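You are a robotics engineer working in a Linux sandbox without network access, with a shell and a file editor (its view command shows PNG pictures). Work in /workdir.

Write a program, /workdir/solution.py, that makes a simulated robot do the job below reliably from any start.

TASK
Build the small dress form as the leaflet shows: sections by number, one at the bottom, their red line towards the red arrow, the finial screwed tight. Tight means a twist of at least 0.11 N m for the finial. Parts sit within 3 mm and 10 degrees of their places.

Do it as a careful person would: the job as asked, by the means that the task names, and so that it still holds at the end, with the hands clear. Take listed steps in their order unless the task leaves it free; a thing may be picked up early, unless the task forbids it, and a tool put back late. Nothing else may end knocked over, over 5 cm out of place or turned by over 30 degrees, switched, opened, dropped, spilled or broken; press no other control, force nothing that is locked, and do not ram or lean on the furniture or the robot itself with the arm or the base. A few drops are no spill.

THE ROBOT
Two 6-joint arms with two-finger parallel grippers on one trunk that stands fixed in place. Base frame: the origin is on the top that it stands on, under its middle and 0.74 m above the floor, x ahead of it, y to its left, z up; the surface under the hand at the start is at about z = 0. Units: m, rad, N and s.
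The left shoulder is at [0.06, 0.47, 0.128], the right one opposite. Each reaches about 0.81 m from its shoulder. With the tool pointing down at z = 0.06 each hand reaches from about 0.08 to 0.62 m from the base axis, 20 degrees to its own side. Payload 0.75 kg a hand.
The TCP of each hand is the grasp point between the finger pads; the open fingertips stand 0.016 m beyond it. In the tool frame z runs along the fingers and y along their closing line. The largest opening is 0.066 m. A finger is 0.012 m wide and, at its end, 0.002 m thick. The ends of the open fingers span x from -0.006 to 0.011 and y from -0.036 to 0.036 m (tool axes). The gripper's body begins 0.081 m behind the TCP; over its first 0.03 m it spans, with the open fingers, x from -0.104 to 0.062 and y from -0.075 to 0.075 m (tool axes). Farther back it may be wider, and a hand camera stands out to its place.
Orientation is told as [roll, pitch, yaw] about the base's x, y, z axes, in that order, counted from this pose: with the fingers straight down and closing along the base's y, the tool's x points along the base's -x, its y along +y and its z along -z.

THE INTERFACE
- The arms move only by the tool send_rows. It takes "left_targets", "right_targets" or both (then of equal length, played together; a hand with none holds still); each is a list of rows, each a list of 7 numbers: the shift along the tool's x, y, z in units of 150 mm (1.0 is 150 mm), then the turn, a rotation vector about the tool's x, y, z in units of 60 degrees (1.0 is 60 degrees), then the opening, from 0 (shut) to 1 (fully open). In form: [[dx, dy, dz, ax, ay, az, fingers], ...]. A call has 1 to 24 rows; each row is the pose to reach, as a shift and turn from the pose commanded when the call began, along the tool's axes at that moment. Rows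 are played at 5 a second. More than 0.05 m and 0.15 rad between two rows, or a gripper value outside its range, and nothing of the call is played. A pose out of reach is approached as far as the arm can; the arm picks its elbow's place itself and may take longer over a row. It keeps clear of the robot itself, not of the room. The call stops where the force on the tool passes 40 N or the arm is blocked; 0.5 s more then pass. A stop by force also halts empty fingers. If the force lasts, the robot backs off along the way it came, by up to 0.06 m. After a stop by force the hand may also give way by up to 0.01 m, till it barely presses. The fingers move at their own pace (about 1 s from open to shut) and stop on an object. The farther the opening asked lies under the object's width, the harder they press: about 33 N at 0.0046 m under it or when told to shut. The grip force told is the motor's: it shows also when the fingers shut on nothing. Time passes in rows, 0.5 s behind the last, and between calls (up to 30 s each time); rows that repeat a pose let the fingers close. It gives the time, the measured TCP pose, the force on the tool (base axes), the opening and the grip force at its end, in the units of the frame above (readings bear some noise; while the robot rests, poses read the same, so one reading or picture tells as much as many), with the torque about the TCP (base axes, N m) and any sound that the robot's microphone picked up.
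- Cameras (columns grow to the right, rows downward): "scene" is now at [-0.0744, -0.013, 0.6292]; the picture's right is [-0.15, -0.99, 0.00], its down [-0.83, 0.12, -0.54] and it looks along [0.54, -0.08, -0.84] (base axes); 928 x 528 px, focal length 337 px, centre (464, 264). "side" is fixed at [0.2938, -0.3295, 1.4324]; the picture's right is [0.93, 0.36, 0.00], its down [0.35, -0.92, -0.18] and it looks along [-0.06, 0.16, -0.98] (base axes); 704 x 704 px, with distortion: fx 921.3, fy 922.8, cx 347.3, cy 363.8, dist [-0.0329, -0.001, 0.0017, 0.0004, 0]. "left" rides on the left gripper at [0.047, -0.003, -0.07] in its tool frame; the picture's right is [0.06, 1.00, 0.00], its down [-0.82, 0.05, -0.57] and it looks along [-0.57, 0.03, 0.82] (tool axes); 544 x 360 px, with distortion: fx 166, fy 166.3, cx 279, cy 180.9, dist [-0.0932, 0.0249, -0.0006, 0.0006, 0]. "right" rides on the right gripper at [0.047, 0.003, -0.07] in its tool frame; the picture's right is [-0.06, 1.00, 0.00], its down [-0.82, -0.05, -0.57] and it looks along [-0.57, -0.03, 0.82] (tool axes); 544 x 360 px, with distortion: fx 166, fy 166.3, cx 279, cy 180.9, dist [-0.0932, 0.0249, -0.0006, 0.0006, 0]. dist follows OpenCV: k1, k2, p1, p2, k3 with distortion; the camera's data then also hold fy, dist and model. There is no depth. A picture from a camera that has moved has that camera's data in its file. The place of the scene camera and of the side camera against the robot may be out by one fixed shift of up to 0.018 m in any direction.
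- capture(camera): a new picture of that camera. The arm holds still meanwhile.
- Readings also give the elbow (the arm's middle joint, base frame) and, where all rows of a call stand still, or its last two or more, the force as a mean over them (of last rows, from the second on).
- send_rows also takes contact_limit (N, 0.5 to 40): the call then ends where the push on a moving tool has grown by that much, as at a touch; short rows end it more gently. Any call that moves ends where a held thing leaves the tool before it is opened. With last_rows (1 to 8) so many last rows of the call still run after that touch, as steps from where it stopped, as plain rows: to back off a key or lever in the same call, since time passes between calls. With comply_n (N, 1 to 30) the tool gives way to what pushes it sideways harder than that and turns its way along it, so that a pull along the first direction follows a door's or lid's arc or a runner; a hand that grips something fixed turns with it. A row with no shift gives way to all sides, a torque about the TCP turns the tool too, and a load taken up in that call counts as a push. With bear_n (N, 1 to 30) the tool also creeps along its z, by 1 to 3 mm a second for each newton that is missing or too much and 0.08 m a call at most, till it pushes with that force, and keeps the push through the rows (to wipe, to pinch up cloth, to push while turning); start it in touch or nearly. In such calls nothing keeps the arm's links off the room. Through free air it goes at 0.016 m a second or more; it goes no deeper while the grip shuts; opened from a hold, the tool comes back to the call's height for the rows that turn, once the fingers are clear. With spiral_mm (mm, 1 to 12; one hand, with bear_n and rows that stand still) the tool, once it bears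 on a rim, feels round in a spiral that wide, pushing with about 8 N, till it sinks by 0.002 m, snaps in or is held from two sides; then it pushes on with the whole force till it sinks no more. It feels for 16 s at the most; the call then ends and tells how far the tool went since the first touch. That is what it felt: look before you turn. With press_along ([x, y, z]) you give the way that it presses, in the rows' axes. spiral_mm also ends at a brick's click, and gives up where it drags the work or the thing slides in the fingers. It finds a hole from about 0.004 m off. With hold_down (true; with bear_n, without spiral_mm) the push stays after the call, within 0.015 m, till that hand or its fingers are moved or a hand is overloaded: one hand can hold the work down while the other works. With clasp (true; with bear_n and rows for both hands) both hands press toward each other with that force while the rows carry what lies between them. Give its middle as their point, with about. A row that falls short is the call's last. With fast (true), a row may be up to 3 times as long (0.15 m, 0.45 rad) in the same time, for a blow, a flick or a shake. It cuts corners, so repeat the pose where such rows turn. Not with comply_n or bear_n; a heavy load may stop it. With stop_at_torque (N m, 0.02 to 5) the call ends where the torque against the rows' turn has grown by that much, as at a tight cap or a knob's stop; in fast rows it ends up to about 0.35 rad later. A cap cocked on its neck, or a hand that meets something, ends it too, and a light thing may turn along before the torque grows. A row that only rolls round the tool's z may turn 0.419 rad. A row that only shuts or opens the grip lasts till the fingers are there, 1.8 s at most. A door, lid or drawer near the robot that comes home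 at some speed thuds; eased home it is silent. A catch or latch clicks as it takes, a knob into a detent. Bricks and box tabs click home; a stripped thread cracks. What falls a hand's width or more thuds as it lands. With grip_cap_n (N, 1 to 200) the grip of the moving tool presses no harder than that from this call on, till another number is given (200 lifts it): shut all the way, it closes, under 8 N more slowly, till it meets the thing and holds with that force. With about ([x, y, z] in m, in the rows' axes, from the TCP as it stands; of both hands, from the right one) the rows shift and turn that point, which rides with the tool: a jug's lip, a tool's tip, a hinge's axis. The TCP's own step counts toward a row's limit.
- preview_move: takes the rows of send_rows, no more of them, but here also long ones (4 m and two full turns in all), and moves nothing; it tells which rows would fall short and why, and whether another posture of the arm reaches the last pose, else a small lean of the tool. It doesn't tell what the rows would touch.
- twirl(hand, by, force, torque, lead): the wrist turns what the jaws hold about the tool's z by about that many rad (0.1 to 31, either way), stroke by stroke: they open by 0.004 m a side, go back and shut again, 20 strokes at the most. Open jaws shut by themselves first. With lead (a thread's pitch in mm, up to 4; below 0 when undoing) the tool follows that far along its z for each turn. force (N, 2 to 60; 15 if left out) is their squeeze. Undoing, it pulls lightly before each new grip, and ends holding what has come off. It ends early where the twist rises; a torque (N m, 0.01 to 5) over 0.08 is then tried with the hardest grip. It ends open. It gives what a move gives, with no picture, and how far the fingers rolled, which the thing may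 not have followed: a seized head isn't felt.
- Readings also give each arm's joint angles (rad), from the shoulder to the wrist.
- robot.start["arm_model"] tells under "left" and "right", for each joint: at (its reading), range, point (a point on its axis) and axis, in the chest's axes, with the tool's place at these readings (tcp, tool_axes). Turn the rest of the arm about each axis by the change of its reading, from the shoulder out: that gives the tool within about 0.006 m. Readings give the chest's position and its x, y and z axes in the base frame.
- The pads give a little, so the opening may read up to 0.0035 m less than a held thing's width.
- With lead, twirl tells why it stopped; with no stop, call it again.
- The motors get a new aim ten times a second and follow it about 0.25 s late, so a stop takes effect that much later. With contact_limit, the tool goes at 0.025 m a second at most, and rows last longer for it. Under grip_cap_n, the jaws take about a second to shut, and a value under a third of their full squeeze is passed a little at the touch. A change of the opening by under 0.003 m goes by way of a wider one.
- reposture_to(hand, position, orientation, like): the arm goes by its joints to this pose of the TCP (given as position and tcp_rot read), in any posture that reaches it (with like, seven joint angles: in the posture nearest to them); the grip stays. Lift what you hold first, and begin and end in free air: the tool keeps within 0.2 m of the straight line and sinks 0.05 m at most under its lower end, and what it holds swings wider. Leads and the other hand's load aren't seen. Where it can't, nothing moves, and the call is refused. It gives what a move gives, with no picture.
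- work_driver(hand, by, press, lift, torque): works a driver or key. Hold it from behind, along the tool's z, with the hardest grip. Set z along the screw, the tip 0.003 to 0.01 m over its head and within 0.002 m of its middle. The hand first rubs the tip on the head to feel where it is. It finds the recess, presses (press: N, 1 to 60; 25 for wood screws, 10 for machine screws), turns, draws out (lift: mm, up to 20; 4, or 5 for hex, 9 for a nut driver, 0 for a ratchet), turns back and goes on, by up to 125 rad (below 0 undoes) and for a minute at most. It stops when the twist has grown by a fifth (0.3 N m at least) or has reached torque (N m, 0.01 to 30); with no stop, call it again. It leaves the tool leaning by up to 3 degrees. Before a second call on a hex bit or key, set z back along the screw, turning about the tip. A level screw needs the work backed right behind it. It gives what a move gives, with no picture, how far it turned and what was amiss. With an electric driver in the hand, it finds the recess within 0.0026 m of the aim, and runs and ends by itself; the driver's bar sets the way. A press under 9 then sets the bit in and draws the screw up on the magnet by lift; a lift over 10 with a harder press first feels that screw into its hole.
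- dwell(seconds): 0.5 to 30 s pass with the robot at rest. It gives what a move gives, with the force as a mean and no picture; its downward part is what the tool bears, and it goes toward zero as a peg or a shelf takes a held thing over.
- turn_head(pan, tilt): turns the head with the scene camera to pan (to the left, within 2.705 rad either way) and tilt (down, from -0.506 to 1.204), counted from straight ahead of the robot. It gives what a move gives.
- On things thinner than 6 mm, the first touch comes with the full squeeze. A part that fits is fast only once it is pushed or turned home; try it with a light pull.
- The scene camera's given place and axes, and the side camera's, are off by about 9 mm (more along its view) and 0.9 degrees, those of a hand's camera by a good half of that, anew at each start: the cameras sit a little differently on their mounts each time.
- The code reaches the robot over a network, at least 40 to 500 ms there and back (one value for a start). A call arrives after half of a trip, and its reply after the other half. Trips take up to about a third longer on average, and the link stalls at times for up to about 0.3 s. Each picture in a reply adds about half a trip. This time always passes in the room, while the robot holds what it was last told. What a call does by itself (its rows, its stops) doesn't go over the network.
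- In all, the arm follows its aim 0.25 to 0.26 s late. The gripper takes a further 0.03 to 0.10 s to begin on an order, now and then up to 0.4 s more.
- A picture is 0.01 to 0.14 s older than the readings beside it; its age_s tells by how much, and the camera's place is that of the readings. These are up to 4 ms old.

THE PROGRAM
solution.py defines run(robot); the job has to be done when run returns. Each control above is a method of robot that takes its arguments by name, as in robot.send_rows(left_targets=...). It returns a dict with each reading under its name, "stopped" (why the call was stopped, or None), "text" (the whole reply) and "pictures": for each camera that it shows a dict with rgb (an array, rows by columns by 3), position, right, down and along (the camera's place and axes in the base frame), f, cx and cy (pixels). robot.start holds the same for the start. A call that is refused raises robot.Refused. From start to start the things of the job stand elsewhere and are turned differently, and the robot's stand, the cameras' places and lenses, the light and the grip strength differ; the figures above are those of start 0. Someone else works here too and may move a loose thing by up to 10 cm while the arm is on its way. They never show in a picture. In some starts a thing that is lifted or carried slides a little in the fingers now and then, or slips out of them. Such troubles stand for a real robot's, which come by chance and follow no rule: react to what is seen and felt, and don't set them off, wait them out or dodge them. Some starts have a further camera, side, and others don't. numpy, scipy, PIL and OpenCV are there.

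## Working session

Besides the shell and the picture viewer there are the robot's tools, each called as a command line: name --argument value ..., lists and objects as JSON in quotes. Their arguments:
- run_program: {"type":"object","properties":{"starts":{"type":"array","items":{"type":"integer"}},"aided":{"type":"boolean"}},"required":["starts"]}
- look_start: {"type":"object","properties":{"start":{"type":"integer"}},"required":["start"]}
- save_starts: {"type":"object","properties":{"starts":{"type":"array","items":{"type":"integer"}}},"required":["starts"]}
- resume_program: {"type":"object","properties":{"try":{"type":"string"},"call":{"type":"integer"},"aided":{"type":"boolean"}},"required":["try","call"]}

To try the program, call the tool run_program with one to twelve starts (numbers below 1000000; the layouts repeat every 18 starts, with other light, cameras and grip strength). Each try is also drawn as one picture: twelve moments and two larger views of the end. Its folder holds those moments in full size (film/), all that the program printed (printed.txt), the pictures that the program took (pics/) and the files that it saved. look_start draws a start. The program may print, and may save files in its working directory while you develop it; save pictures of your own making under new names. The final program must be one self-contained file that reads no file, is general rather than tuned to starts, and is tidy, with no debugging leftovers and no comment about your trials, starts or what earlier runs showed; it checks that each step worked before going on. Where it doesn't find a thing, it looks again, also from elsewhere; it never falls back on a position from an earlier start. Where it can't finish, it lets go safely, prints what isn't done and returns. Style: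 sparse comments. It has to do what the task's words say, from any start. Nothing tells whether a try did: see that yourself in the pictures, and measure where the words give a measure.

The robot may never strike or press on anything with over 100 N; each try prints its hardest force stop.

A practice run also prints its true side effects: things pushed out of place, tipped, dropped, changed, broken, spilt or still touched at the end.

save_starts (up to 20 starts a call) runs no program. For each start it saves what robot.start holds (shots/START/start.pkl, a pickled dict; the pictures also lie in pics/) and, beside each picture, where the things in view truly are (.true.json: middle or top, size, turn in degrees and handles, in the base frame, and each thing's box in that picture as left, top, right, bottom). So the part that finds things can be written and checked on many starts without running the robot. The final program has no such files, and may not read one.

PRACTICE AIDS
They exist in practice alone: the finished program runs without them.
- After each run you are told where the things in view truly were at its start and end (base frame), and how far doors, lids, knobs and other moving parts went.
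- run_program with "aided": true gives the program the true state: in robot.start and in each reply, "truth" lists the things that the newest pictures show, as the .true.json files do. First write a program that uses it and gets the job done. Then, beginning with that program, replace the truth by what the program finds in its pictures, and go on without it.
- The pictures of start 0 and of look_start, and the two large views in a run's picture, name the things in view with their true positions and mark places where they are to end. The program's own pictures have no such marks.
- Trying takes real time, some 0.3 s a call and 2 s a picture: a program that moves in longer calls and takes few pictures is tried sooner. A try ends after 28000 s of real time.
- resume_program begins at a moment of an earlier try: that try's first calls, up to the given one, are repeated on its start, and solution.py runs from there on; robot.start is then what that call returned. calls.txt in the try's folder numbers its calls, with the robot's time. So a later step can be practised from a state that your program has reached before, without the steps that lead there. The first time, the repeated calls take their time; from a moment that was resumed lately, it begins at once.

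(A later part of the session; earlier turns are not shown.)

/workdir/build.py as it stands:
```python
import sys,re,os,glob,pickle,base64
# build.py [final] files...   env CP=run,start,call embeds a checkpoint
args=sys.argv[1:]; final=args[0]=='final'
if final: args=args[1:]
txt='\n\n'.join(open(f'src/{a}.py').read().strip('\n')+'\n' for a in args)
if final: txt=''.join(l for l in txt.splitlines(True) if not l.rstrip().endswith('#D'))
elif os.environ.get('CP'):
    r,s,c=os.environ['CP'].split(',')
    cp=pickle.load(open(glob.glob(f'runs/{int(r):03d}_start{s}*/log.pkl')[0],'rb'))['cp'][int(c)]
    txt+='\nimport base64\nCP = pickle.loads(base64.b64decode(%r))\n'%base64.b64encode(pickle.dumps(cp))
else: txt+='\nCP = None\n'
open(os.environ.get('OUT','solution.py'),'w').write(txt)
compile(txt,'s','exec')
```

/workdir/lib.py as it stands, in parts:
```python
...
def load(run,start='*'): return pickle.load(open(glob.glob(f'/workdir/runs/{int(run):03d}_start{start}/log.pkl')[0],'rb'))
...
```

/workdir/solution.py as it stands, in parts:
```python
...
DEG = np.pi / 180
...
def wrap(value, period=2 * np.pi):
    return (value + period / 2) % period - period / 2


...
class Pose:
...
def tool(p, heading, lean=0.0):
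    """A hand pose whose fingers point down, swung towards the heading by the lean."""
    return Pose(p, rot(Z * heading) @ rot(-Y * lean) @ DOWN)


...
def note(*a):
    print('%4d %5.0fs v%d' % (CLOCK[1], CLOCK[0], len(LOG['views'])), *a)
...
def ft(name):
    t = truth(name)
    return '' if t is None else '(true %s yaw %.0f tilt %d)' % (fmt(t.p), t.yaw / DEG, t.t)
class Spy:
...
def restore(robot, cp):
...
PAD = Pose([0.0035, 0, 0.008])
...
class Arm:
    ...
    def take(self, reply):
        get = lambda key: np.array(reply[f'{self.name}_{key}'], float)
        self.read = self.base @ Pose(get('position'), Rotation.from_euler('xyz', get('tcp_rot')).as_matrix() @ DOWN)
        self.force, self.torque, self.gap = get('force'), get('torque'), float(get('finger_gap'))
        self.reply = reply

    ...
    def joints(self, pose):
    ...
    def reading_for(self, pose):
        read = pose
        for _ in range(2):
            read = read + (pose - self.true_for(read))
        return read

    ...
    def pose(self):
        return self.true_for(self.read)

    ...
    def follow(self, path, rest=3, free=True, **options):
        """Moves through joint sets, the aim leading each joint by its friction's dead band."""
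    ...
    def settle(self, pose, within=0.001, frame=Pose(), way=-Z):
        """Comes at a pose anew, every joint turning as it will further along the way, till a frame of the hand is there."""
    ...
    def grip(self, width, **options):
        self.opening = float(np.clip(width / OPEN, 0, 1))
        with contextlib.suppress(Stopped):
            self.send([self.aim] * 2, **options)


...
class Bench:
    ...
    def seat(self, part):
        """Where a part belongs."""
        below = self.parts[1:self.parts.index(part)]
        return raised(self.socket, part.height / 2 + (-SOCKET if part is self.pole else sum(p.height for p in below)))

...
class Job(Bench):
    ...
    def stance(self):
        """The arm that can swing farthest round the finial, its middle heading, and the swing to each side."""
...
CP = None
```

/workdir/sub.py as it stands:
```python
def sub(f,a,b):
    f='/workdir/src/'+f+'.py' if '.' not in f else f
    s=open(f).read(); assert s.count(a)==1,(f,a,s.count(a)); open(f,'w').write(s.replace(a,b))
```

```bash
cd /workdir; cat > t17.py <<'E'
from lib import *
for a in sys.argv[1:]:
    r,s=a.split(':'); L=load(r,s); M=L['moves']
    idx=[i for i,m in enumerate(M) if 'stop_at_torque' in m['options']]
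    print('==',a,M[idx[0]]['name'],'q',M[idx[0]]['q'])
    for k,i in list(enumerate(idx))[16:30]:
        m,b=M[i],M[i-1]
        print(k,'gap %.1f %.1f'%(b['gap']*1e3,m['gap']*1e3),'T',b['torque'],m['torque'],'F',m['force'],'lag',((m['qa']-m['q'])*1e3).round(0))
E
python3 t17.py 31:109 31:100 30:135; grep -B6 -A6 "grip on the section 1" runs/031_start109/printed.txt | cut -c1-200
```

```text
== 31:109 right q [ 1.55  0.36  1.15 -0.96  1.29  1.23]
16 gap 25.5 25.5 T [ 0.27  0.   -0.18] [0.21 0.1  0.3 ] F [ -0.2 -13.4  -1.8] lag [ -1.   8. -12.   2.   7.  -3.]
17 gap 25.5 25.8 T [ 0.24  0.05 -0.2 ] [0.2  0.18 0.3 ] F [  1.2 -13.5  -0.9] lag [ -3.  -1.   6. -10.  -6.   6.]
18 gap 25.8 25.8 T [ 0.08 -0.22 -0.21] [ 0.25 -0.13  0.21] F [  0.3 -13.8  -3. ] lag [ -5.  -8.  17.  -4. -12.   2.]
19 gap 25.5 25.5 T [0.08 0.1  0.09] [0.19 0.2  0.22] F [ -0.3 -12.4  -7.7] lag [ -7.  13. -21.  -4.   1. -16.]
20 gap 25.5 25.5 T [ 0.21 -0.01 -0.18] [0.22 0.18 0.25] F [  0.4 -13.   -7.5] lag [-2.  8. -8. -5.  1.  0.]
21 gap 25.5 25.5 T [0.01 0.02 0.  ] [0.14 0.18 0.24] F [  0.6 -14.1  -3.4] lag [-0. 12. -9. -7.  4.  2.]
22 gap 25.8 25.8 T [-0.23  0.14 -0.14] [0.17 0.12 0.38] F [  1.4 -11.7  -1. ] lag [-0. 11. -7. -1.  5.  7.]
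23 gap 25.5 25.5 T [-0.2   0.1  -0.13] [ 0.18 -0.03  0.31] F [  0.7 -15.2  -5.7] lag [  1.   7.  -8. -10.   7.  13.]
24 gap 25.8 25.8 T [ 0.29 -0.17  0.12] [0.15 0.15 0.25] F [ -0.9 -13.5  -6. ] lag [ -1.   9. -12.  -5.   4.  11.]
25 gap 25.5 25.5 T [ 0.15 -0.13  0.14] [0.12 0.16 0.32] F [  0.4 -13.6  -5.4] lag [  1.  11. -15. -10.   8.   9.]
26 gap 25.5 25.5 T [-0.08  0.18 -0.06] [0.17 0.13 0.26] F [  0.7 -14.6  -7.5] lag [  0.   5.  -8. -11.   5.  16.]
27 gap 25.8 25.8 T [-0.32  0.02 -0.17] [0.11 0.12 0.3 ] F [  0.7 -13.6  -4. ] lag [-0.  3.  1. -1.  3. 15.]
28 gap 25.5 25.8 T [-0.31  0.1  -0.14] [0.14 0.17 0.25] F [  0.7 -13.5  -5.6] lag [  1.   8.  -8. -10.   4.   9.]
29 gap 25.8 25.8 T [-0.18  0.07 -0.11] [0.14 0.14 0.32] F [  1.  -14.4  -5.3] lag [ 1.  2.  3. -9.  1. 20.]
== 31:100 right q [ 1.47  0.41  1.07 -0.92  1.24  1.2 ]
16 gap 25.6 25.6 T [-0.33  0.01  0.2 ] [0.23 0.12 0.3 ] F [ -0.8 -12.8  -7.1] lag [ -5.  12. -15.  -2.   5.  -4.]
17 gap 25.6 25.6 T [0.01 0.06 0.  ] [0.27 0.03 0.24] F [ -1.5 -12.3  -4.8] lag [-7. 10. -7.  2.  0. -9.]
18 gap 25.3 25.3 T [-0.01  0.08  0.03] [0.19 0.12 0.19] F [ -0.7 -13.2  -7.5] lag [-7. 14. -8. -4. -0. -0.]
19 gap 25.6 25.6 T [-0.09  0.01 -0.01] [0.18 0.14 0.27] F [ -0.8 -14.6  -7.1] lag [-9.  9. -9.  0. -2. -3.]
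20 gap 25.6 25.6 T [-0.38  0.01  0.17] [0.21 0.07 0.21] F [ -0.9 -12.2  -5.4] lag [ -4.   7.   2. -14.  -4.  12.]
21 gap 25.6 25.6 T [0.14 0.1  0.06] [0.15 0.12 0.24] F [ -0.5 -13.4  -7.1] lag [ -0.   9.  -6. -10.   5.  10.]
22 gap 25.3 25.3 T [-0.14 -0.06 -0.05] [0.25 0.16 0.41] F [ -1.5 -13.9  -7.3] lag [  1.   8. -11. -10.  11.  10.]
23 gap 25.6 25.3 T [ 0.3  -0.02  0.15] [0.24 0.11 0.51] F [ -0.6 -12.6  -4.1] lag [ 1.  7. -7. -7. 11. 12.]
== 30:135 right q [ 1.48  0.29  1.27 -0.95  1.29  1.33]
16 gap 25.5 25.5 T [-0.03  0.    0.03] [0.33 0.15 0.23] F [ -0.6 -10.7  -6.3] lag [-5.  1. -1. -7. -9. -3.]
17 gap 25.5 25.5 T [-0.07 -0.02  0.01] [0.2  0.22 0.22] F [ -0.8 -11.5  -6.5] lag [-6.  2. -5. -4. -2. -4.]
18 gap 25.5 25.5 T [ 0.16 -0.1  -0.22] [0.23 0.2  0.25] F [ -0.5 -11.   -2.3] lag [ -6.   6. -12.   4.   2. -13.]
19 gap 25.5 25.5 T [ 0.09  0.02 -0.08] [0.13 0.15 0.15] F [ -1.2 -11.9  -2.8] lag [-5.  0. -3. -4. -2.  1.]
20 gap 25.2 25.2 T [-0.19  0.01  0.16] [0.21 0.06 0.12] F [ -1.4 -10.   -4.8] lag [ -2.   9. -14. -10.  13.  -8.]
21 gap 25.5 25.5 T [ 0.08 -0.14  0.02] [0.21 0.02 0.25] F [ -0.4 -10.5  -4.4] lag [-1. 10. -6. -1.  3.  2.]
22 gap 25.5 25.5 T [-0.3  -0.03 -0.18] [0.16 0.18 0.32] F [ -1.1 -12.2  -7.8] lag [ -1.  10. -11.  -7.   6.  11.]
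23 gap 25.5 25.5 T [0.34 0.   0.16] [0.17 0.15 0.34] F [  0.1 -10.7  -0.5] lag [ 2. 10. -9. -9.  6. 12.]
24 gap 25.5 25.5 T [-0.27  0.04 -0.17] [0.18 0.09 0.32] F [ -0.3 -10.1  -4.9] lag [  1.  12. -16.  -6.  11.   8.]
25 gap 25.5 25.5 T [0.21 0.1  0.16] [0.24 0.06 0.43] F [ -0.3 -11.4  -7.2] lag [ 1.  5. -7. -2.  7.  7.]
26 gap 25.5 25.5 T [0.05 0.04 0.1 ] [0.19 0.15 0.35] F [ -1.3 -10.7  -3.9] lag [-2. 10. -9.  1.  6.  2.]
27 gap 25.5 25.5 T [ 0.05  0.18 -0.01] [0.21 0.17 0.36] F [  0.2 -11.4   0.1] lag [  1.   8. -12.  -5.   6.   3.]
  93   231s v28 strays 4 [-130.0 376.6] []
  93   231s v28 CHECKPOINT section 1
  94   231s v28 plan section 1 [16.7 -316.6 19.9] yaw 78.4 tilt 0.3 right lean 0 pick [60.0 -60.0 20.0] yaw -70.0 tilt 0.0
  96   235s v28 right look [0.3 0.9 0.3 | -0.1 0.1 0.1] rest [0.2 0.7 0.3 | -0.1 0.1 0.1]
  96   235s v29 inspect section 1 0.70 0.75 <0.3 -0.3 -0.4 y1 t0/0> own <0.5 -0.3 -0.4 y0 t0/0>
  99   242s v29 gripped 0.0 [-1.7 -0.0 -2.9] <-79.7 5.7 -0.4 y2 t0/0>
Trying again: the grip on the section 1 failed.
  99   242s v29 TROUBLE (true [95.0 -322.0 20.0] yaw 77 tilt 0)
 104   252s v29 left look [2.0 3.0 -2.0 | -0.6 0.3 -0.1] rest [0.2 0.8 -0.5 | -0.2 0.1 0.0]
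 106   256s v31 PLACED spacer 0.56 [0.1 0.9 -0.4 | 0.0 0.0 0.0] true <0.1 0.9 -0.0 t0/0> pole (true [-50.0 3.0 143.0] yaw -90 tilt 1)
 106   256s v31 survey section 1 0.65 <-0.5 0.1 -0.0 y1 t0/0>
 106   256s v31 strays 4 [-130.0 376.6] []
 106   256s v31 CHECKPOINT section 1
```

```bash
cd /workdir && grep "CHECKPOINT tighten\| stroke 2[0-3] " runs/031_start109/printed.txt | cut -c1-80; cat > src/x7.py <<'E'
def run(robot):
    robot = Spy(robot); job = restore(robot, CP)
    try:
        arm, middle, reach = job.stance()
        arm.take(robot.start); arm.aim = Pose(*AIM); arm.opening = 0.0
        ball = job.seat(job.finial)(job.finial.hold) + 0.001 * Z
        at = lambda angle: tool(ball, middle + angle, 54 * DEG) @ PAD.inv
        arm.local = arm.read.p, np.zeros(6)
        def swing(end, step=0.125, **options):
            start = wrap(arm.pose.yaw + np.pi - middle)
            poses = [at(angle) for angle in np.linspace(start, end, int(abs(end - start) / step) + 2)[1:]]
            arm.follow([arm.joints(arm.reading_for(pose)) for pose in poses], **options)
        def regrip(angle, cap):
            arm.grip(0.042); swing(angle, rest=1); arm.settle(at(angle), 0.0015)
            if cap: arm.grip(0, grip_cap_n=cap)
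        for cap, stop, step, span in TESTS:
            regrip(span * DEG - reach, cap); g = arm.reply[arm.name + '_gripper_force']
            try: swing(-reach, step, rest=0, free=False, stop_at_torque=stop); s = 'ran'
            except Stopped: s = 'STOP %.0f' % (wrap(arm.pose.yaw + np.pi - middle) / DEG)
            T = [arm.torque[2]]
            for _ in range(3):
                arm.take(robot.r.dwell(seconds=0.5)); T.append(arm.torque[2])
            note('TEST cap', cap, 'g', g, 'gap %.1f' % (arm.gap * 1e3), 'stop', stop, 'step', step, s, T, *[ft(n)[6:-8] for n in ('finial', 'pole', 'foot')])
    except Exception:
        import traceback; traceback.print_exc(file=__import__('sys').stdout)
    print(' ' * 2500 + '.')
TESTS = [(0, 0.02, 0.125, 36), (0, 0.04, 0.125, 36), (0, 1, 0.125, 36)] + [(24, s, 0.125, 36) for s in (0.02, 0.04, 0.06, 0.08, 0.1, 0.12, 1)] + [(c, s, 0.125, 36) for c in (30, 200) for s in (0.06, 0.09, 0.12, 0.15)] + [(24, 1, 0.04, 20)]
E
cat > mkx7.py <<'E'
import pickle,sys,os,subprocess
r,s,k=sys.argv[1:4]
L=pickle.load(open(f'runs/{int(r):03d}_start{s}/log.pkl','rb'))
m=[m for m in L['moves'] if 'stop_at_torque' in m['options']][int(k)]
c=[c for c,v in L['cp'].items() if v['label']=='tighten'][0]
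subprocess.run('python3 build.py base dbg arm kit see plan bench job x7',shell=True,env=dict(os.environ,CP=f'{r},{s},{c}'))
open('solution.py','a').write('AIM = %r, %r\n'%(m['aim'][0].tolist(),m['aim'][1].tolist())); print('call',m['call'])
E
python3 mkx7.py 31 109 23; sed -n '440,450p' runs/031_start109/calls.txt
```

```text
 376   798s v84 CHECKPOINT tighten
 483  1133s v85 stroke 20 0 -50 [1.3 -0.2 0.8] -0.02 [-51.0 -1.0 273.0] yaw -169
 487  1141s v85 stroke 21 0 -50 [-0.7 -0.3 0.9] -0.03 [-51.0 0.0 274.0] yaw 156 
 491  1151s v85 stroke 22 0 -49 [-0.1 0.3 1.8] 0.11 [-51.0 0.0 272.0] yaw 122 [-
 495  1160s v85 stroke 23 0 -49 [-0.5 0.9 -1.7] 0.04 [-50.0 1.0 272.0] yaw 111 [
call 495
440 989.9 s send_rows
441 995.9 s send_rows
442 997.2 s send_rows
443 1001.2 s send_rows
444 1003.7 s send_rows
445 1006.2 s send_rows
446 1008.5 s send_rows
447 1015.4 s send_rows
448 1016.7 s send_rows
449 1020.5 s send_rows
450 1023.0 s send_rows
```

resume_program --try "031_start109" --call 495 --aided true

```text
start 109: the program ran to its end; ended at 1438 s after 156 calls; force stops 0; side effects: df finial is still touched; picture: runs/032_start109/film.png
truly, at the start (base frame, m): wooden spacer middle [0.449, -0.227, 0.015], turned 92.0 degrees; thigh section middle [0.297, -0.266, 0.02], turned 78.0 degrees; hip section middle [0.242, 0.19, 0.02], turned -36.0 degrees; belly section middle [0.301, -0.154, 0.02], turned -121.0 degrees; waist section middle [0.322, 0.302, 0.02], turned 179.0 degrees; rib section middle [0.138, -0.234, 0.019], turned -145.0 degrees; bust section middle [0.136, 0.314, 0.019], turned 145.0 degrees; shoulder section middle [0.163, -0.117, 0.02], turned 139.0 degrees; neck piece middle [0.264, 0.357, 0.018], turned -175.0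 degrees; square pole middle [0.352, 0.21, 0.133], turned -90.0 degrees; finial middle [0.373, -0.379, 0.025], turned -52.0 degrees; dress form kit board middle [0.282, 0.05, 0.022], turned -90.0 degrees; form foot middle [0.232, 0.05, 0.026], turned -90.0 degrees; dress form leaflet middle [0.565, 0.159, 0.133], turned -92.0 degrees
truly, at the end (base frame, m): wooden spacer middle [0.233, 0.05, 0.063], turned 138.0 degrees; thigh section middle [0.234, 0.05, 0.094], turned -93.0 degrees; hip section middle [0.234, 0.05, 0.116], turned -94.0 degrees; belly section middle [0.232, 0.051, 0.138], turned -93.0 degrees; waist section middle [0.23, 0.051, 0.16], turned -93.0 degrees; rib section middle [0.227, 0.051, 0.181], turned -93.0 degrees; bust section middle [0.227, 0.051, 0.203], turned -95.0 degrees; shoulder section middle [0.231, 0.051, 0.225], turned -93.0 degrees; neck piece middle [0.232, 0.051, 0.245], turned 58.0 degrees; square pole middle [0.232, 0.051, 0.143], turned -96.0 degrees; finial middle [0.231, 0.052, 0.272], turned 109.0 degrees; form foot middle [0.232, 0.05, 0.026], turned -92.0 degrees; dress form kit board middle [0.282, 0.05, 0.022], turned -90.0 degrees; dress form leaflet middle [0.565, 0.159, 0.133], turned -92.0 degrees
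                                                                                                                                                                                                                                                                                                                                                                                                                                                                                                                                                                                                                                                                                                                                                                                                                                                                                                                                                                                                                                                                                                                                                                                                                                                                                                                                                                                                                                                                                                                                                                                                                                                                                                                                                                                                                                                                                                                                                                                                                                                                                                                                                                                                                                                                                                                                                                                                                                                                                                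                                                                                                  .
```

```bash
cd /workdir; grep "TEST\|Error" runs/032_start109/printed.txt | sed 's/np.float64//g' | cut -c1-230
```

```text
 379  1166s v0 TEST cap 0 g 0.0 gap 41.7 stop 0.02 step 0.125 ran [(0.22), (0.26), (0.26), (0.22)] [-50.0 0.0 272.0] yaw 112 [-50.0 0.0 143.0] yaw -93 [-50.0 0.0 26.0] yaw -90
 382  1176s v0 TEST cap 0 g 0.1 gap 41.7 stop 0.04 step 0.125 ran [(0.23), (0.29), (0.21), (0.19)] [-50.0 0.0 272.0] yaw 112 [-50.0 0.0 143.0] yaw -93 [-50.0 0.0 26.0] yaw -90
 385  1185s v0 TEST cap 0 g 0.1 gap 41.7 stop 1 step 0.125 ran [(0.19), (0.24), (0.25), (0.18)] [-50.0 0.0 272.0] yaw 112 [-50.0 0.0 143.0] yaw -93 [-50.0 0.0 26.0] yaw -90
 392  1205s v0 TEST cap 24 g 19.3 gap 25.5 stop 0.02 step 0.125 ran [(0.33), (0.34), (0.34), (0.34)] [-51.0 0.0 272.0] yaw 111 [-50.0 0.0 143.0] yaw -95 [-50.0 0.0 26.0] yaw -90
 399  1225s v0 TEST cap 24 g 20.3 gap 25.5 stop 0.04 step 0.125 ran [(0.34), (0.38), (0.4), (0.32)] [-51.0 1.0 272.0] yaw 111 [-50.0 1.0 143.0] yaw -95 [-50.0 0.0 26.0] yaw -90
 406  1246s v0 TEST cap 24 g 19.7 gap 25.5 stop 0.06 step 0.125 ran [(0.37), (0.35), (0.36), (0.32)] [-51.0 1.0 272.0] yaw 111 [-51.0 0.0 143.0] yaw -95 [-50.0 0.0 26.0] yaw -90
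 412  1263s v0 TEST cap 24 g 19.2 gap 25.5 stop 0.08 step 0.125 ran [(0.34), (0.37), (0.33), (0.36)] [-51.0 1.0 272.0] yaw 110 [-50.0 0.0 143.0] yaw -95 [-50.0 0.0 26.0] yaw -90
 416  1275s v0 TEST cap 24 g 22.2 gap 25.5 stop 0.1 step 0.125 ran [(0.28), (0.3), (0.32), (0.31)] [-51.0 1.0 272.0] yaw 110 [-50.0 0.0 143.0] yaw -95 [-50.0 0.0 26.0] yaw -90
 420  1288s v0 TEST cap 24 g 19.5 gap 25.5 stop 0.12 step 0.125 ran [(0.33), (0.37), (0.38), (0.39)] [-51.0 1.0 272.0] yaw 110 [-50.0 0.0 143.0] yaw -95 [-50.0 0.0 26.0] yaw -91
 424  1299s v0 TEST cap 24 g 19.6 gap 25.5 stop 1 step 0.125 ran [(0.3), (0.4), (0.39), (0.35)] [-51.0 1.0 272.0] yaw 110 [-50.0 0.0 143.0] yaw -95 [-50.0 0.0 26.0] yaw -91
 428  1309s v0 TEST cap 30 g 33.1 gap 25.2 stop 0.06 step 0.125 STOP -17 [(-0.05), (-0.16), (-0.14), (-0.16)] [-50.0 2.0 272.0] yaw 114 [-50.0 1.0 143.0] yaw -91 [-50.0 0.0 26.0] yaw -91
 434  1324s v0 TEST cap 30 g 33.3 gap 25.2 stop 0.09 step 0.125 STOP -31 [(-0.08), (-0.11), (-0.1), (-0.13)] [-51.0 2.0 272.0] yaw 110 [-50.0 1.0 143.0] yaw -95 [-50.0 0.0 26.0] yaw -91
 441  1342s v0 TEST cap 30 g 32.8 gap 25.5 stop 0.12 step 0.125 STOP -37 [(-0.08), (-0.14), (-0.11), (-0.08)] [-51.0 2.0 272.0] yaw 110 [-50.0 1.0 143.0] yaw -95 [-50.0 0.0 26.0] yaw -91
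 446  1356s v0 TEST cap 30 g 32.9 gap 25.5 stop 0.15 step 0.125 STOP -38 [(0.0), (-0.04), (-0.06), (-0.05)] [-51.0 2.0 272.0] yaw 109 [-50.0 1.0 143.0] yaw -96 [-50.0 0.0 26.0] yaw -91
 451  1369s v0 TEST cap 200 g 32.8 gap 25.5 stop 0.06 step 0.125 ran [(0.38), (0.42), (0.39), (0.41)] [-51.0 0.0 272.0] yaw 109 [-50.0 0.0 143.0] yaw -96 [-50.0 0.0 26.0] yaw -91
 459  1392s v0 TEST cap 200 g 32.7 gap 25.2 stop 0.09 step 0.125 ran [(0.38), (0.35), (0.37), (0.32)] [-51.0 0.0 272.0] yaw 109 [-51.0 0.0 143.0] yaw -96 [-50.0 0.0 26.0] yaw -91
 466  1410s v0 TEST cap 200 g 32.6 gap 25.2 stop 0.12 step 0.125 STOP -35 [(-0.07), (-0.06), (0.0), (0.03)] [-51.0 1.0 272.0] yaw 109 [-51.0 0.0 143.0] yaw -96 [-50.0 0.0 26.0] yaw -91
 470  1420s v0 TEST cap 200 g 32.9 gap 25.2 stop 0.15 step 0.125 STOP -20 [(-0.14), (-0.21), (-0.2), (-0.12)] [-50.0 1.0 272.0] yaw 115 [-50.0 0.0 143.0] yaw -90 [-50.0 0.0 26.0] yaw -91
 475  1434s v0 TEST cap 24 g 19.3 gap 25.5 stop 1 step 0.04 ran [(0.37), (0.36), (0.37), (0.33)] [-51.0 1.0 272.0] yaw 109 [-50.0 0.0 143.0] yaw -96 [-50.0 0.0 26.0] yaw -92
```

```bash
cd /workdir && python3 - <<'E'
import re
s=open('src/x7.py').read()
s=s.replace("dwell(seconds=0.5)","dwell(seconds=2)").replace("T = [arm.torque[2]]","T = [float(arm.torque[2])]").replace("T.append(arm.torque[2])","T.append(float(arm.torque[2]))").replace("'g', g,","'g', g, arm.reply[arm.name + '_gripper_force'],")
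s=s[:s.index('TESTS = ')]+"TESTS = [(0, 1, 0.125, 36), (0, 1, 0.125, 20), (0, 1, 0.125, 20)] + [(c, 1, 0.125, 20) for c in (12, 18, 22, 26, 27, 28, 29, 200, 200, 200, 200)]\n"
open('src/x7.py','w').write(s)
E
python3 mkx7.py 31 109 23
```

```text
call 495
```

resume_program --try "031_start109" --call 495 --aided true

```text
start 109: the program ran to its end; ended at 1362 s after 98 calls; force stops 0; side effects: df finial is still touched; picture: runs/033_start109/film.png
truly, at the start (base frame, m): wooden spacer middle [0.449, -0.227, 0.015], turned 92.0 degrees; thigh section middle [0.297, -0.266, 0.02], turned 78.0 degrees; hip section middle [0.242, 0.19, 0.02], turned -36.0 degrees; belly section middle [0.301, -0.154, 0.02], turned -121.0 degrees; waist section middle [0.322, 0.302, 0.02], turned 179.0 degrees; rib section middle [0.138, -0.234, 0.019], turned -145.0 degrees; bust section middle [0.136, 0.314, 0.019], turned 145.0 degrees; shoulder section middle [0.163, -0.117, 0.02], turned 139.0 degrees; neck piece middle [0.264, 0.357, 0.018], turned -175.0 degrees; square pole middle [0.352, 0.21, 0.133], turned -90.0 degrees; finial middle [0.373, -0.379, 0.025], turned -52.0 degrees; dress form kit board middle [0.282, 0.05, 0.022], turned -90.0 degrees; form foot middle [0.232, 0.05, 0.026], turned -90.0 degrees; dress form leaflet middle [0.565, 0.159, 0.133], turned -92.0 degrees
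truly, at the end (base frame, m): wooden spacer middle [0.232, 0.05, 0.063], turned 137.0 degrees; thigh section middle [0.234, 0.05, 0.094], turned -95.0 degrees; hip section middle [0.234, 0.05, 0.116], turned -95.0 degrees; belly section middle [0.232, 0.05, 0.138], turned -95.0 degrees; waist section middle [0.23, 0.05, 0.16], turned -95.0 degrees; rib section middle [0.227, 0.051, 0.181], turned -95.0 degrees; bust section middle [0.227, 0.051, 0.203], turned -97.0 degrees; shoulder section middle [0.231, 0.05, 0.225], turned -94.0 degrees; neck piece middle [0.231, 0.05, 0.245], turned 56.0 degrees; finial middle [0.231, 0.05, 0.273], turned 110.0 degrees; form foot middle [0.232, 0.05, 0.026], turned -91.0 degrees; dress form kit board middle [0.282, 0.05, 0.022], turned -90.0 degrees; dress form leaflet middle [0.565, 0.159, 0.133], turned -92.0 degrees
                                                                                                                                                                                                                                                                                                                                                                                                                                                                                                                                                                                                                                                                                                                                                                                                                                                                                                                                                                                                                                                                                                                                                                                                                                                                                                                                                                                                                                                                                                                                                                                     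                                                                                                                                                                                                                                                                                                                                                                                                                                                                                                                                                                                                                                                                                                                                                                                                                                                                                                                                                                                                             .
```

```bash
cd /workdir; grep "TEST\|Error" runs/033_start109/printed.txt | sed 's/np.float64//g' | cut -c1-230
```

```text
 379  1165s v0 TEST cap 0 g 0.0 0.0 gap 41.7 stop 1 step 0.125 ran [0.14, 0.25, 0.2, 0.18] [-50.0 0.0 272.0] yaw 112 [-50.0 1.0 143.0] yaw -91 [-50.0 0.0 26.0] yaw -90
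 382  1177s v0 TEST cap 0 g 0.1 0.1 gap 41.7 stop 1 step 0.125 ran [0.25, 0.25, 0.18, 0.2] [-50.0 0.0 272.0] yaw 112 [-50.0 1.0 143.0] yaw -91 [-50.0 0.0 26.0] yaw -90
 387  1195s v0 TEST cap 0 g 0.0 0.0 gap 41.7 stop 1 step 0.125 ran [0.19, 0.25, 0.19, 0.23] [-50.0 0.0 272.0] yaw 112 [-50.0 1.0 143.0] yaw -91 [-50.0 0.0 26.0] yaw -90
 392  1212s v0 TEST cap 12 g 9.6 9.8 gap 25.8 stop 1 step 0.125 ran [0.28, 0.36, 0.29, 0.27] [-50.0 0.0 272.0] yaw 111 [-50.0 1.0 143.0] yaw -91 [-50.0 0.0 26.0] yaw -90
 396  1226s v0 TEST cap 18 g 15.6 16.0 gap 25.8 stop 1 step 0.125 ran [0.27, 0.36, 0.28, 0.27] [-51.0 0.0 272.0] yaw 111 [-50.0 1.0 143.0] yaw -91 [-50.0 0.0 26.0] yaw -90
 400  1241s v0 TEST cap 22 g 19.6 19.0 gap 25.5 stop 1 step 0.125 ran [0.3, 0.35, 0.34, 0.25] [-50.0 0.0 273.0] yaw 110 [-50.0 1.0 143.0] yaw -91 [-50.0 0.0 26.0] yaw -90
 404  1255s v0 TEST cap 26 g 23.0 23.7 gap 25.5 stop 1 step 0.125 ran [0.41, 0.41, 0.35, 0.3] [-50.0 1.0 272.0] yaw 110 [-50.0 1.0 143.0] yaw -91 [-50.0 0.0 26.0] yaw -90
 408  1269s v0 TEST cap 27 g 25.5 25.6 gap 25.5 stop 1 step 0.125 ran [0.3, 0.35, 0.35, 0.32] [-51.0 0.0 272.0] yaw 110 [-50.0 1.0 143.0] yaw -91 [-50.0 0.0 26.0] yaw -91
 412  1284s v0 TEST cap 28 g 25.1 25.6 gap 25.5 stop 1 step 0.125 ran [0.28, 0.36, 0.33, 0.3] [-51.0 0.0 272.0] yaw 110 [-50.0 1.0 143.0] yaw -91 [-50.0 0.0 26.0] yaw -91
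 416  1298s v0 TEST cap 29 g 26.2 25.4 gap 25.5 stop 1 step 0.125 ran [0.33, 0.35, 0.35, 0.28] [-51.0 0.0 272.0] yaw 110 [-50.0 1.0 143.0] yaw -91 [-50.0 0.0 26.0] yaw -91
 420  1312s v0 TEST cap 200 g 33.0 33.0 gap 25.5 stop 1 step 0.125 ran [0.33, 0.41, 0.38, 0.38] [-51.0 0.0 272.0] yaw 110 [-50.0 1.0 143.0] yaw -91 [-50.0 0.0 26.0] yaw -91
 424  1326s v0 TEST cap 200 g 33.2 32.8 gap 25.5 stop 1 step 0.125 ran [0.32, 0.34, 0.32, 0.29] [-51.0 0.0 272.0] yaw 110 [-50.0 1.0 143.0] yaw -91 [-50.0 0.0 26.0] yaw -91
 428  1340s v0 TEST cap 200 g 33.5 33.5 gap 25.5 stop 1 step 0.125 ran [0.28, 0.37, 0.33, 0.26] [-51.0 0.0 273.0] yaw 110 [-50.0 1.0 143.0] yaw -91 [-50.0 0.0 26.0] yaw -91
 432  1354s v0 TEST cap 200 g 32.6 32.7 gap 25.5 stop 1 step 0.125 ran [0.32, 0.34, 0.36, 0.32] [-51.0 0.0 273.0] yaw 110 [-50.0 1.0 143.0] yaw -91 [-50.0 0.0 26.0] yaw -91
```

```bash
cd /workdir && python3 - <<'E'
from sub import sub
sub('job',"""        The grip is light enough to slip before the foot turns, and the last strokes are short so that it slips little.
""","""        The grip is meant to slip before the foot turns: it gets harder only where the twist is not felt.
        The last strokes are short so that it slips little.
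""")
sub('job',"drift, felt = np.zeros(3), 0\n","drift, felt, extra = np.zeros(3), 0, 0\n")
sub('job',"def regrip(angle, within):","def regrip(angle, within, hard=False):")
sub('job',"arm.grip(0, grip_cap_n=24)","arm.grip(0, grip_cap_n=200 if hard else 24)")
sub('job',"""            regrip(span - reach, 0.0015)
""","""            extra += not loose
            regrip(span - reach, 0.0015, hard=extra > 3)
""")
sub('job',"*[ft(n)[6:-8] for n in ('finial', 'pole', 'foot')])  #D","*[ft(n)[6:-8] for n in ('finial', 'pole', 'foot')], arm.reply[arm.name + '_gripper_force'])  #D")
E
python3 build.py base dbg arm kit see plan bench job x0 && sed -i 's/hard=extra > 3/hard=extra > 0/' solution.py && grep -n "hard=" solution.py
```

```text
1634:        def regrip(angle, within, hard=False):
1650:            regrip(span - reach, 0.0015, hard=extra > 0)
```

run_program --starts '[113,117,118,120,121,122,124,126,127,128,129,130]' --aided true

```text
start 113: the program ran to its end; ended at 1163 s after 475 calls; force stops 0; side effects: none; picture: runs/034_start113/film.png
truly, at the start (base frame, m): wooden spacer middle [0.052, -0.248, 0.02], turned -120.0 degrees; thigh section middle [0.483, -0.318, 0.018], turned -175.0 degrees; hip section middle [0.283, 0.199, 0.02], turned -153.0 degrees; belly section middle [0.426, -0.191, 0.02], turned 73.0 degrees; waist section middle [0.397, 0.264, 0.02], turned -35.0 degrees; rib section middle [0.32, -0.305, 0.02], turned -130.0 degrees; bust section middle [0.25, 0.342, 0.02], turned 55.0 degrees; shoulder section middle [0.262, -0.155, 0.02], turned -80.0 degrees; neck piece middle [0.446, 0.333, 0.018], turned 32.0 degrees; square pole middle [0.402, 0.16, 0.133], turned -90.0 degrees; finial middle [0.415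, -0.415, 0.025], turned 149.0 degrees; form foot middle [0.282, 0.0, 0.026], turned -90.0 degrees; dress form kit board middle [0.332, 0.0, 0.022], turned -90.0 degrees; dress form leaflet middle [0.614, 0.038, 0.133], turned -89.0 degrees
truly, at the end (base frame, m): wooden spacer middle [0.282, 0.0, 0.063], turned 133.0 degrees; thigh section middle [0.284, 0.0, 0.094], turned -93.0 degrees; hip section middle [0.283, 0.0, 0.116], turned -93.0 degrees; belly section middle [0.282, 0.0, 0.138], turned -93.0 degrees; waist section middle [0.28, 0.0, 0.16], turned -93.0 degrees; rib section middle [0.277, 0.0, 0.181], turned -93.0 degrees; bust section middle [0.277, 0.0, 0.203], turned -95.0 degrees; shoulder section middle [0.281, 0.0, 0.225], turned -93.0 degrees; neck piece middle [0.281, 0.0, 0.245], turned -109.0 degrees; square pole middle [0.282, 0.0, 0.143], turned -93.0 degrees; finial middle [0.281, 0.0, 0.272], turned 132.0 degrees
                                                                                                                                                                                                                                                                                                                                                                                                                                                                                                                                                                                                                                                                                                                                                                                                                                                                                                                                                                                                                                                                                                                                                                                                                                                                                                                                                                                                                                                                                            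                                                                                                                                                                                                                                                                                                                                                                                                                                                                                                                                                                                                                                                                                                                                                                                                                                                                                                                                                                                                                                                                                                      .

start 117: the program ran to its end; ended at 1037 s after 478 calls; force stops 0; side effects: none; picture: runs/034_start117/film.png
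truly, at the start (base frame, m): wooden spacer middle [0.169, -0.123, 0.02], turned 146.0 degrees; thigh section middle [0.327, -0.295, 0.02], turned 19.0 degrees; hip section middle [0.204, 0.172, 0.02], turned 21.0 degrees; belly section middle [0.39, -0.184, 0.02], turned 115.0 degrees; waist section middle [0.42, 0.26, 0.02], turned -118.0 degrees; rib section middle [0.176, -0.359, 0.017], turned 79.0 degrees; bust section middle [0.187, 0.32, 0.019], turned 7.0 degrees; shoulder section middle [0.195, -0.222, 0.02], turned -14.0 degrees; neck piece middle [0.456, 0.182, 0.018], turned 160.0 degrees; square pole middle [0.402, 0.16, 0.133], turned -90.0 degrees; finial middle [0.344, -0.397, 0.025], turned -15.0 degrees; form foot middle [0.282, 0.0, 0.026], turned -90.0 degrees; dress form kit board middle [0.332, 0.0, 0.022], turned -90.0 degrees; dress form leaflet middle [0.594, 0.053, 0.133], turned -90.0 degrees
truly, at the end (base frame, m): wooden spacer middle [0.282, 0.001, 0.063], turned 50.0 degrees; thigh section middle [0.284, 0.0, 0.094], turned -93.0 degrees; hip section middle [0.284, 0.0, 0.116], turned -94.0 degrees; belly section middle [0.283, 0.0, 0.138], turned -94.0 degrees; waist section middle [0.28, 0.0, 0.16], turned -94.0 degrees; rib section middle [0.277, 0.0, 0.181], turned -92.0 degrees; bust section middle [0.278, 0.0, 0.203], turned -93.0 degrees; shoulder section middle [0.281, 0.0, 0.225], turned -94.0 degrees; neck piece middle [0.282, 0.0, 0.245], turned 142.0 degrees; square pole middle [0.282, 0.0, 0.143], turned -92.0 degrees; finial middle [0.282, 0.0, 0.272], turned -32.0 degrees
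                                                                                                                                                                                                                                                                                                                                                                                                                                                                                                                                                                                                                                                                                                                                                                                                                                                                                                                                                                                                                                                                                                                                                                                                                                                                                                                                                                                                                                                                                                                                                                                                                                                                                                                                                                                                                                                                                                                                                                                                                                                                                                                                                                                                                                                                                                                                                                                                                                                                                                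                                                                                                  .

start 118: the program ran to its end; ended at 1169 s after 530 calls; force stops 0; side effects: none; picture: runs/034_start118/film.png
truly, at the start (base frame, m): wooden spacer middle [0.389, -0.416, 0.015], turned 4.0 degrees; thigh section middle [0.487, -0.288, 0.017], turned -136.0 degrees; hip section middle [0.234, 0.183, 0.02], turned -166.0 degrees; belly section middle [0.393, -0.164, 0.02], turned 18.0 degrees; waist section middle [0.434, 0.324, 0.02], turned 46.0 degrees; rib section middle [0.266, -0.259, 0.02], turned -7.0 degrees; bust section middle [0.261, 0.346, 0.02], turned -10.0 degrees; shoulder section middle [0.262, -0.105, 0.02], turned -80.0 degrees; neck piece middle [0.223, 0.416, 0.018], turned 166.0 degrees; square pole middle [0.402, 0.21, 0.133], turned -90.0 degrees; finial middle [0.341, -0.326, 0.025], turned -7.0 degrees; form foot middle [0.282, 0.05, 0.026], turned -90.0 degrees; dress form kit board middle [0.332, 0.05, 0.022], turned -90.0 degrees; dress form leaflet middle [0.605, 0.077, 0.133], turned -89.0 degrees
truly, at the end (base frame, m): wooden spacer middle [0.282, 0.051, 0.063], turned -9.0 degrees; thigh section middle [0.283, 0.05, 0.094], turned -93.0 degrees; hip section middle [0.284, 0.05, 0.116], turned -93.0 degrees; belly section middle [0.282, 0.05, 0.138], turned -93.0 degrees; waist section middle [0.28, 0.05, 0.16], turned -93.0 degrees; rib section middle [0.276, 0.05, 0.181], turned -93.0 degrees; bust section middle [0.277, 0.05, 0.203], turned -94.0 degrees; shoulder section middle [0.281, 0.05, 0.225], turned -92.0 degrees; neck piece middle [0.281, 0.05, 0.245], turned -168.0 degrees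; square pole middle [0.282, 0.05, 0.143], turned -93.0 degrees; finial middle [0.281, 0.05, 0.272], turned -37.0 degrees
                                                                                                                                                                                                                                                                                                                                                                                                                                                                                                                                                                                                                                                                                                                                                                                                                                                                                                                                                                                                                                                                                                                                                                                                                                                                                                                                                                                                                                                                                                                                                                                                                                                                                                                                                                                                                                                                                                                                                                                                                                                                                                                                                                                                                                                                                                                                                                      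                                                                                                                                                                                                                            .

start 120: the program ran to its end; ended at 1133 s after 487 calls; force stops 0; side effects: none; picture: runs/034_start120/film.png
truly, at the start (base frame, m): wooden spacer middle [0.326, -0.491, 0.02], turned -1.0 degrees; thigh section middle [0.379, -0.266, 0.02], turned -50.0 degrees; hip section middle [0.327, 0.149, 0.02], turned 117.0 degrees; belly section middle [0.365, -0.142, 0.02], turned -89.0 degrees; waist section middle [0.378, 0.35, 0.02], turned 159.0 degrees; rib section middle [0.198, -0.332, 0.02], turned 16.0 degrees; bust section middle [0.21, 0.334, 0.02], turned 112.0 degrees; shoulder section middle [0.249, -0.207, 0.02], turned 95.0 degrees; neck piece middle [0.23, 0.158, 0.018], turned -137.0 degrees; square pole middle [0.402, 0.16, 0.133], turned -90.0 degrees; finial middle [0.491, -0.363, 0.014], turned 92.0 degrees; form foot middle [0.282, 0.0, 0.026], turned -90.0 degrees; dress form kit board middle [0.332, 0.0, 0.022], turned -90.0 degrees; dress form leaflet middle [0.604, -0.063, 0.133], turned -85.0 degrees
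truly, at the end (base frame, m): wooden spacer middle [0.282, 0.0, 0.063], turned -166.0 degrees; thigh section middle [0.284, -0.001, 0.094], turned -94.0 degrees; hip section middle [0.283, 0.0, 0.116], turned -94.0 degrees; belly section middle [0.282, 0.0, 0.138], turned -94.0 degrees; waist section middle [0.28, 0.0, 0.16], turned -96.0 degrees; rib section middle [0.277, 0.0, 0.181], turned -93.0 degrees; bust section middle [0.277, 0.0, 0.203], turned -95.0 degrees; shoulder section middle [0.281, 0.0, 0.225], turned -96.0 degrees; neck piece middle [0.281, -0.001, 0.245], turned 127.0 degrees; square pole middle [0.282, 0.0, 0.143], turned -93.0 degrees; finial middle [0.281, 0.0, 0.272], turned 115.0 degrees
                                                                                                                                                                                                                                                                                                                                                                                                                                                                                                                                                                                                                                                                                                                                                                                                                                                                                                                                                                                                                                                                                                                                                                                                                                                                                                                                                                                                                                                                                                                                                                                                                                                                                                                                       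                                                                                                                                                                                                                                                                                                                                                                                                                                                                                                                                                                                                                                                                                                                                                                                                                                                           .

start 121: the program ran to its end; ended at 1128 s after 486 calls; force stops 0; side effects: none; picture: runs/034_start121/film.png
truly, at the start (base frame, m): wooden spacer middle [0.469, -0.13, 0.029], turned 74.0 degrees; thigh section middle [0.338, -0.255, 0.02], turned 73.0 degrees; hip section middle [0.248, 0.194, 0.02], turned -147.0 degrees; belly section middle [0.362, -0.15, 0.02], turned 74.0 degrees; waist section middle [0.46, 0.349, 0.02], turned -26.0 degrees; rib section middle [0.198, -0.36, 0.02], turned 127.0 degrees; bust section middle [0.307, 0.304, 0.02], turned -150.0 degrees; shoulder section middle [0.217, -0.18, 0.02], turned 51.0 degrees; neck piece middle [0.208, 0.365, 0.018], turned 171.0 degrees; square pole middle [0.402, 0.16, 0.133], turned -90.0 degrees; finial middle [0.466, -0.396, 0.025], turned -142.0 degrees; form foot middle [0.282, 0.0, 0.026], turned -90.0 degrees; dress form kit board middle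 [0.332, 0.0, 0.022], turned -90.0 degrees; dress form leaflet middle [0.615, 0.031, 0.133], turned -88.0 degrees
truly, at the end (base frame, m): wooden spacer middle [0.283, 0.0, 0.063], turned -137.0 degrees; thigh section middle [0.284, 0.0, 0.094], turned -91.0 degrees; hip section middle [0.284, 0.0, 0.116], turned -92.0 degrees; belly section middle [0.282, 0.0, 0.138], turned -92.0 degrees; waist section middle [0.28, 0.0, 0.16], turned -92.0 degrees; rib section middle [0.277, -0.001, 0.181], turned -91.0 degrees; bust section middle [0.277, 0.0, 0.203], turned -93.0 degrees; shoulder section middle [0.281, -0.001, 0.225], turned -91.0 degrees; neck piece middle [0.282, -0.001, 0.245], turned -144.0 degrees; square pole middle [0.282, 0.0, 0.143], turned -88.0 degrees; finial middle [0.281, -0.001, 0.272], turned -155.0 degrees
                                                                                                                                                                                                                                                                                                                                                                                                                                                                                                                                                                                                                                                                                                                                                                                                                                                                                                                                                                                                                                                                                                                                                                                                                                                                                                                                                                                                                                                                                                                                                                                                             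                                                                                                                                                                                                                                                                                                                                                                                                                                                                                                                                                                                                                                                                                                                                                                                                                                                                                                                                                                                     .

start 122: the program ran to its end; ended at 1109 s after 503 calls; force stops 0; side effects: none; picture: runs/034_start122/film.png
truly, at the start (base frame, m): wooden spacer middle [0.388, -0.337, 0.029], turned -166.0 degrees; thigh section middle [0.318, -0.227, 0.02], turned -97.0 degrees; hip section middle [0.131, 0.225, 0.018], turned 25.0 degrees; belly section middle [0.323, -0.093, 0.02], turned -28.0 degrees; waist section middle [0.375, 0.393, 0.02], turned 83.0 degrees; rib section middle [0.169, -0.31, 0.02], turned -38.0 degrees; bust section middle [0.185, 0.341, 0.02], turned 4.0 degrees; shoulder section middle [0.152, -0.131, 0.02], turned 123.0 degrees; neck piece middle [0.367, 0.469, 0.018], turned -167.0 degrees; square pole middle [0.352, 0.21, 0.133], turned -90.0 degrees; finial middle [0.301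, -0.444, 0.016], turned -170.0 degrees; form foot middle [0.232, 0.05, 0.026], turned -90.0 degrees; dress form kit board middle [0.282, 0.05, 0.022], turned -90.0 degrees; dress form leaflet middle [0.558, 0.048, 0.133], turned -87.0 degrees
truly, at the end (base frame, m): wooden spacer middle [0.232, 0.05, 0.063], turned 158.0 degrees; thigh section middle [0.234, 0.05, 0.094], turned -93.0 degrees; hip section middle [0.234, 0.049, 0.116], turned -94.0 degrees; belly section middle [0.232, 0.05, 0.138], turned -94.0 degrees; waist section middle [0.23, 0.05, 0.16], turned -94.0 degrees; rib section middle [0.227, 0.05, 0.181], turned -93.0 degrees; bust section middle [0.227, 0.05, 0.203], turned -94.0 degrees; shoulder section middle [0.231, 0.05, 0.225], turned -93.0 degrees; neck piece middle [0.232, 0.049, 0.245], turned 170.0 degrees; square pole middle [0.232, 0.05, 0.143], turned -93.0 degrees; finial middle [0.232, 0.05, 0.272], turned 175.0 degrees
                                                                                                                                                                                                                                                                                                                                                                                                                                                                                                                                                                                                                                                                                                                                                                                                                                                                                                                                                                                                                                                                                                                                                                                                                                                                                                                                                                                                                                                                             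                                                                                                                                                                                                                                                                                                                                                                                                                                                                                                                                                                                                                                                                                                                                                                                                                                                                                                                                                                                                                                                                                                                     .

start 124: the program ran to its end; ended at 1001 s after 455 calls; force stops 0; side effects: none; picture: runs/034_start124/film.png
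truly, at the start (base frame, m): wooden spacer middle [0.269, -0.39, 0.029], turned 38.0 degrees; thigh section middle [0.421, -0.294, 0.02], turned -103.0 degrees; hip section middle [0.239, 0.194, 0.02], turned 60.0 degrees; belly section middle [0.358, -0.122, 0.02], turned -98.0 degrees; waist section middle [0.407, 0.277, 0.02], turned -91.0 degrees; rib section middle [0.179, -0.354, 0.02], turned 24.0 degrees; bust section middle [0.186, 0.309, 0.02], turned 172.0 degrees; shoulder section middle [0.239, -0.16, 0.02], turned -53.0 degrees; neck piece middle [0.431, 0.346, 0.014], turned 154.0 degrees; square pole middle [0.352, 0.16, 0.133], turned -90.0 degrees; finial middle [0.315, -0.527, 0.016], turned 13.0 degrees; dress form kit board middle [0.282, 0.0, 0.022], turned -90.0 degrees; form foot middle [0.232, 0.0, 0.026], turned -90.0 degrees; dress form leaflet middle [0.55, -0.002, 0.133], turned -91.0 degrees
truly, at the end (base frame, m): wooden spacer middle [0.232, -0.001, 0.063], turned 5.0 degrees; thigh section middle [0.234, 0.0, 0.094], turned -93.0 degrees; hip section middle [0.234, 0.0, 0.116], turned -93.0 degrees; belly section middle [0.232, 0.0, 0.138], turned -92.0 degrees; waist section middle [0.23, 0.0, 0.16], turned -92.0 degrees; rib section middle [0.227, 0.0, 0.181], turned -92.0 degrees; bust section middle [0.227, 0.0, 0.203], turned -95.0 degrees; shoulder section middle [0.231, 0.0, 0.225], turned -93.0 degrees; neck piece middle [0.232, 0.0, 0.245], turned 103.0 degrees; square pole middle [0.232, 0.0, 0.143], turned -93.0 degrees; finial middle [0.232, 0.0, 0.272], turned 10.0 degrees
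                                                                                                                                                                                                                                                                                                                                                                                                                                                                                                                                                                                                                                                                                                                                                                                                                                                                                                                                                                                                                                                                                                                                                                                                                                                                                                                                                                                                                                                                                                                                                                                                                                                                                                                                                                                                                                                                                                                                                                                                                                                                                                                                                                                                                                                                                                                                                                                                                                                                                                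                                                                                                  .

start 126: the program ran to its end; ended at 656 s after 323 calls; force stops 0; side effects: none; picture: runs/034_start126/film.png
truly, at the start (base frame, m): wooden spacer middle [0.147, -0.269, 0.02], turned -94.0 degrees; thigh section middle [0.352, -0.309, 0.02], turned -165.0 degrees; hip section middle [0.188, 0.165, 0.019], turned -109.0 degrees; belly section middle [0.392, -0.155, 0.02], turned -165.0 degrees; waist section middle [0.438, 0.346, 0.02], turned 123.0 degrees; rib section middle [0.227, -0.353, 0.02], turned -130.0 degrees; bust section middle [0.333, 0.217, 0.02], turned 100.0 degrees; shoulder section middle [0.217, -0.165, 0.02], turned 132.0 degrees; neck piece middle [0.46, 0.145, 0.018], turned -14.0 degrees; square pole middle [0.402, 0.16, 0.133], turned -90.0 degrees; finial middle [0.221, -0.479, 0.016], turned 179.0 degrees; form foot middle [0.282, 0.0, 0.026], turned -90.0 degrees; dress form kit board middle [0.332, 0.0, 0.022], turned -90.0 degrees; dress form leaflet middle [0.616, 0.04, 0.133], turned -86.0 degrees
truly, at the end (base frame, m): wooden spacer middle [0.281, 0.0, 0.063], turned -171.0 degrees; thigh section middle [0.282, -0.001, 0.094], turned -89.0 degrees; hip section middle [0.177, 0.168, 0.028], turned -92.0 degrees; belly section middle [0.392, -0.156, 0.02], turned -165.0 degrees; waist section middle [0.438, 0.346, 0.02], turned 123.0 degrees; rib section middle [0.227, -0.353, 0.02], turned -130.0 degrees; bust section middle [0.333, 0.217, 0.02], turned 100.0 degrees; shoulder section middle [0.217, -0.165, 0.02], turned 132.0 degrees; neck piece middle [0.46, 0.145, 0.018], turned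 -14.0 degrees; square pole middle [0.279, -0.001, 0.143], turned -90.0 degrees; finial middle [0.221, -0.479, 0.016], turned 179.0 degrees
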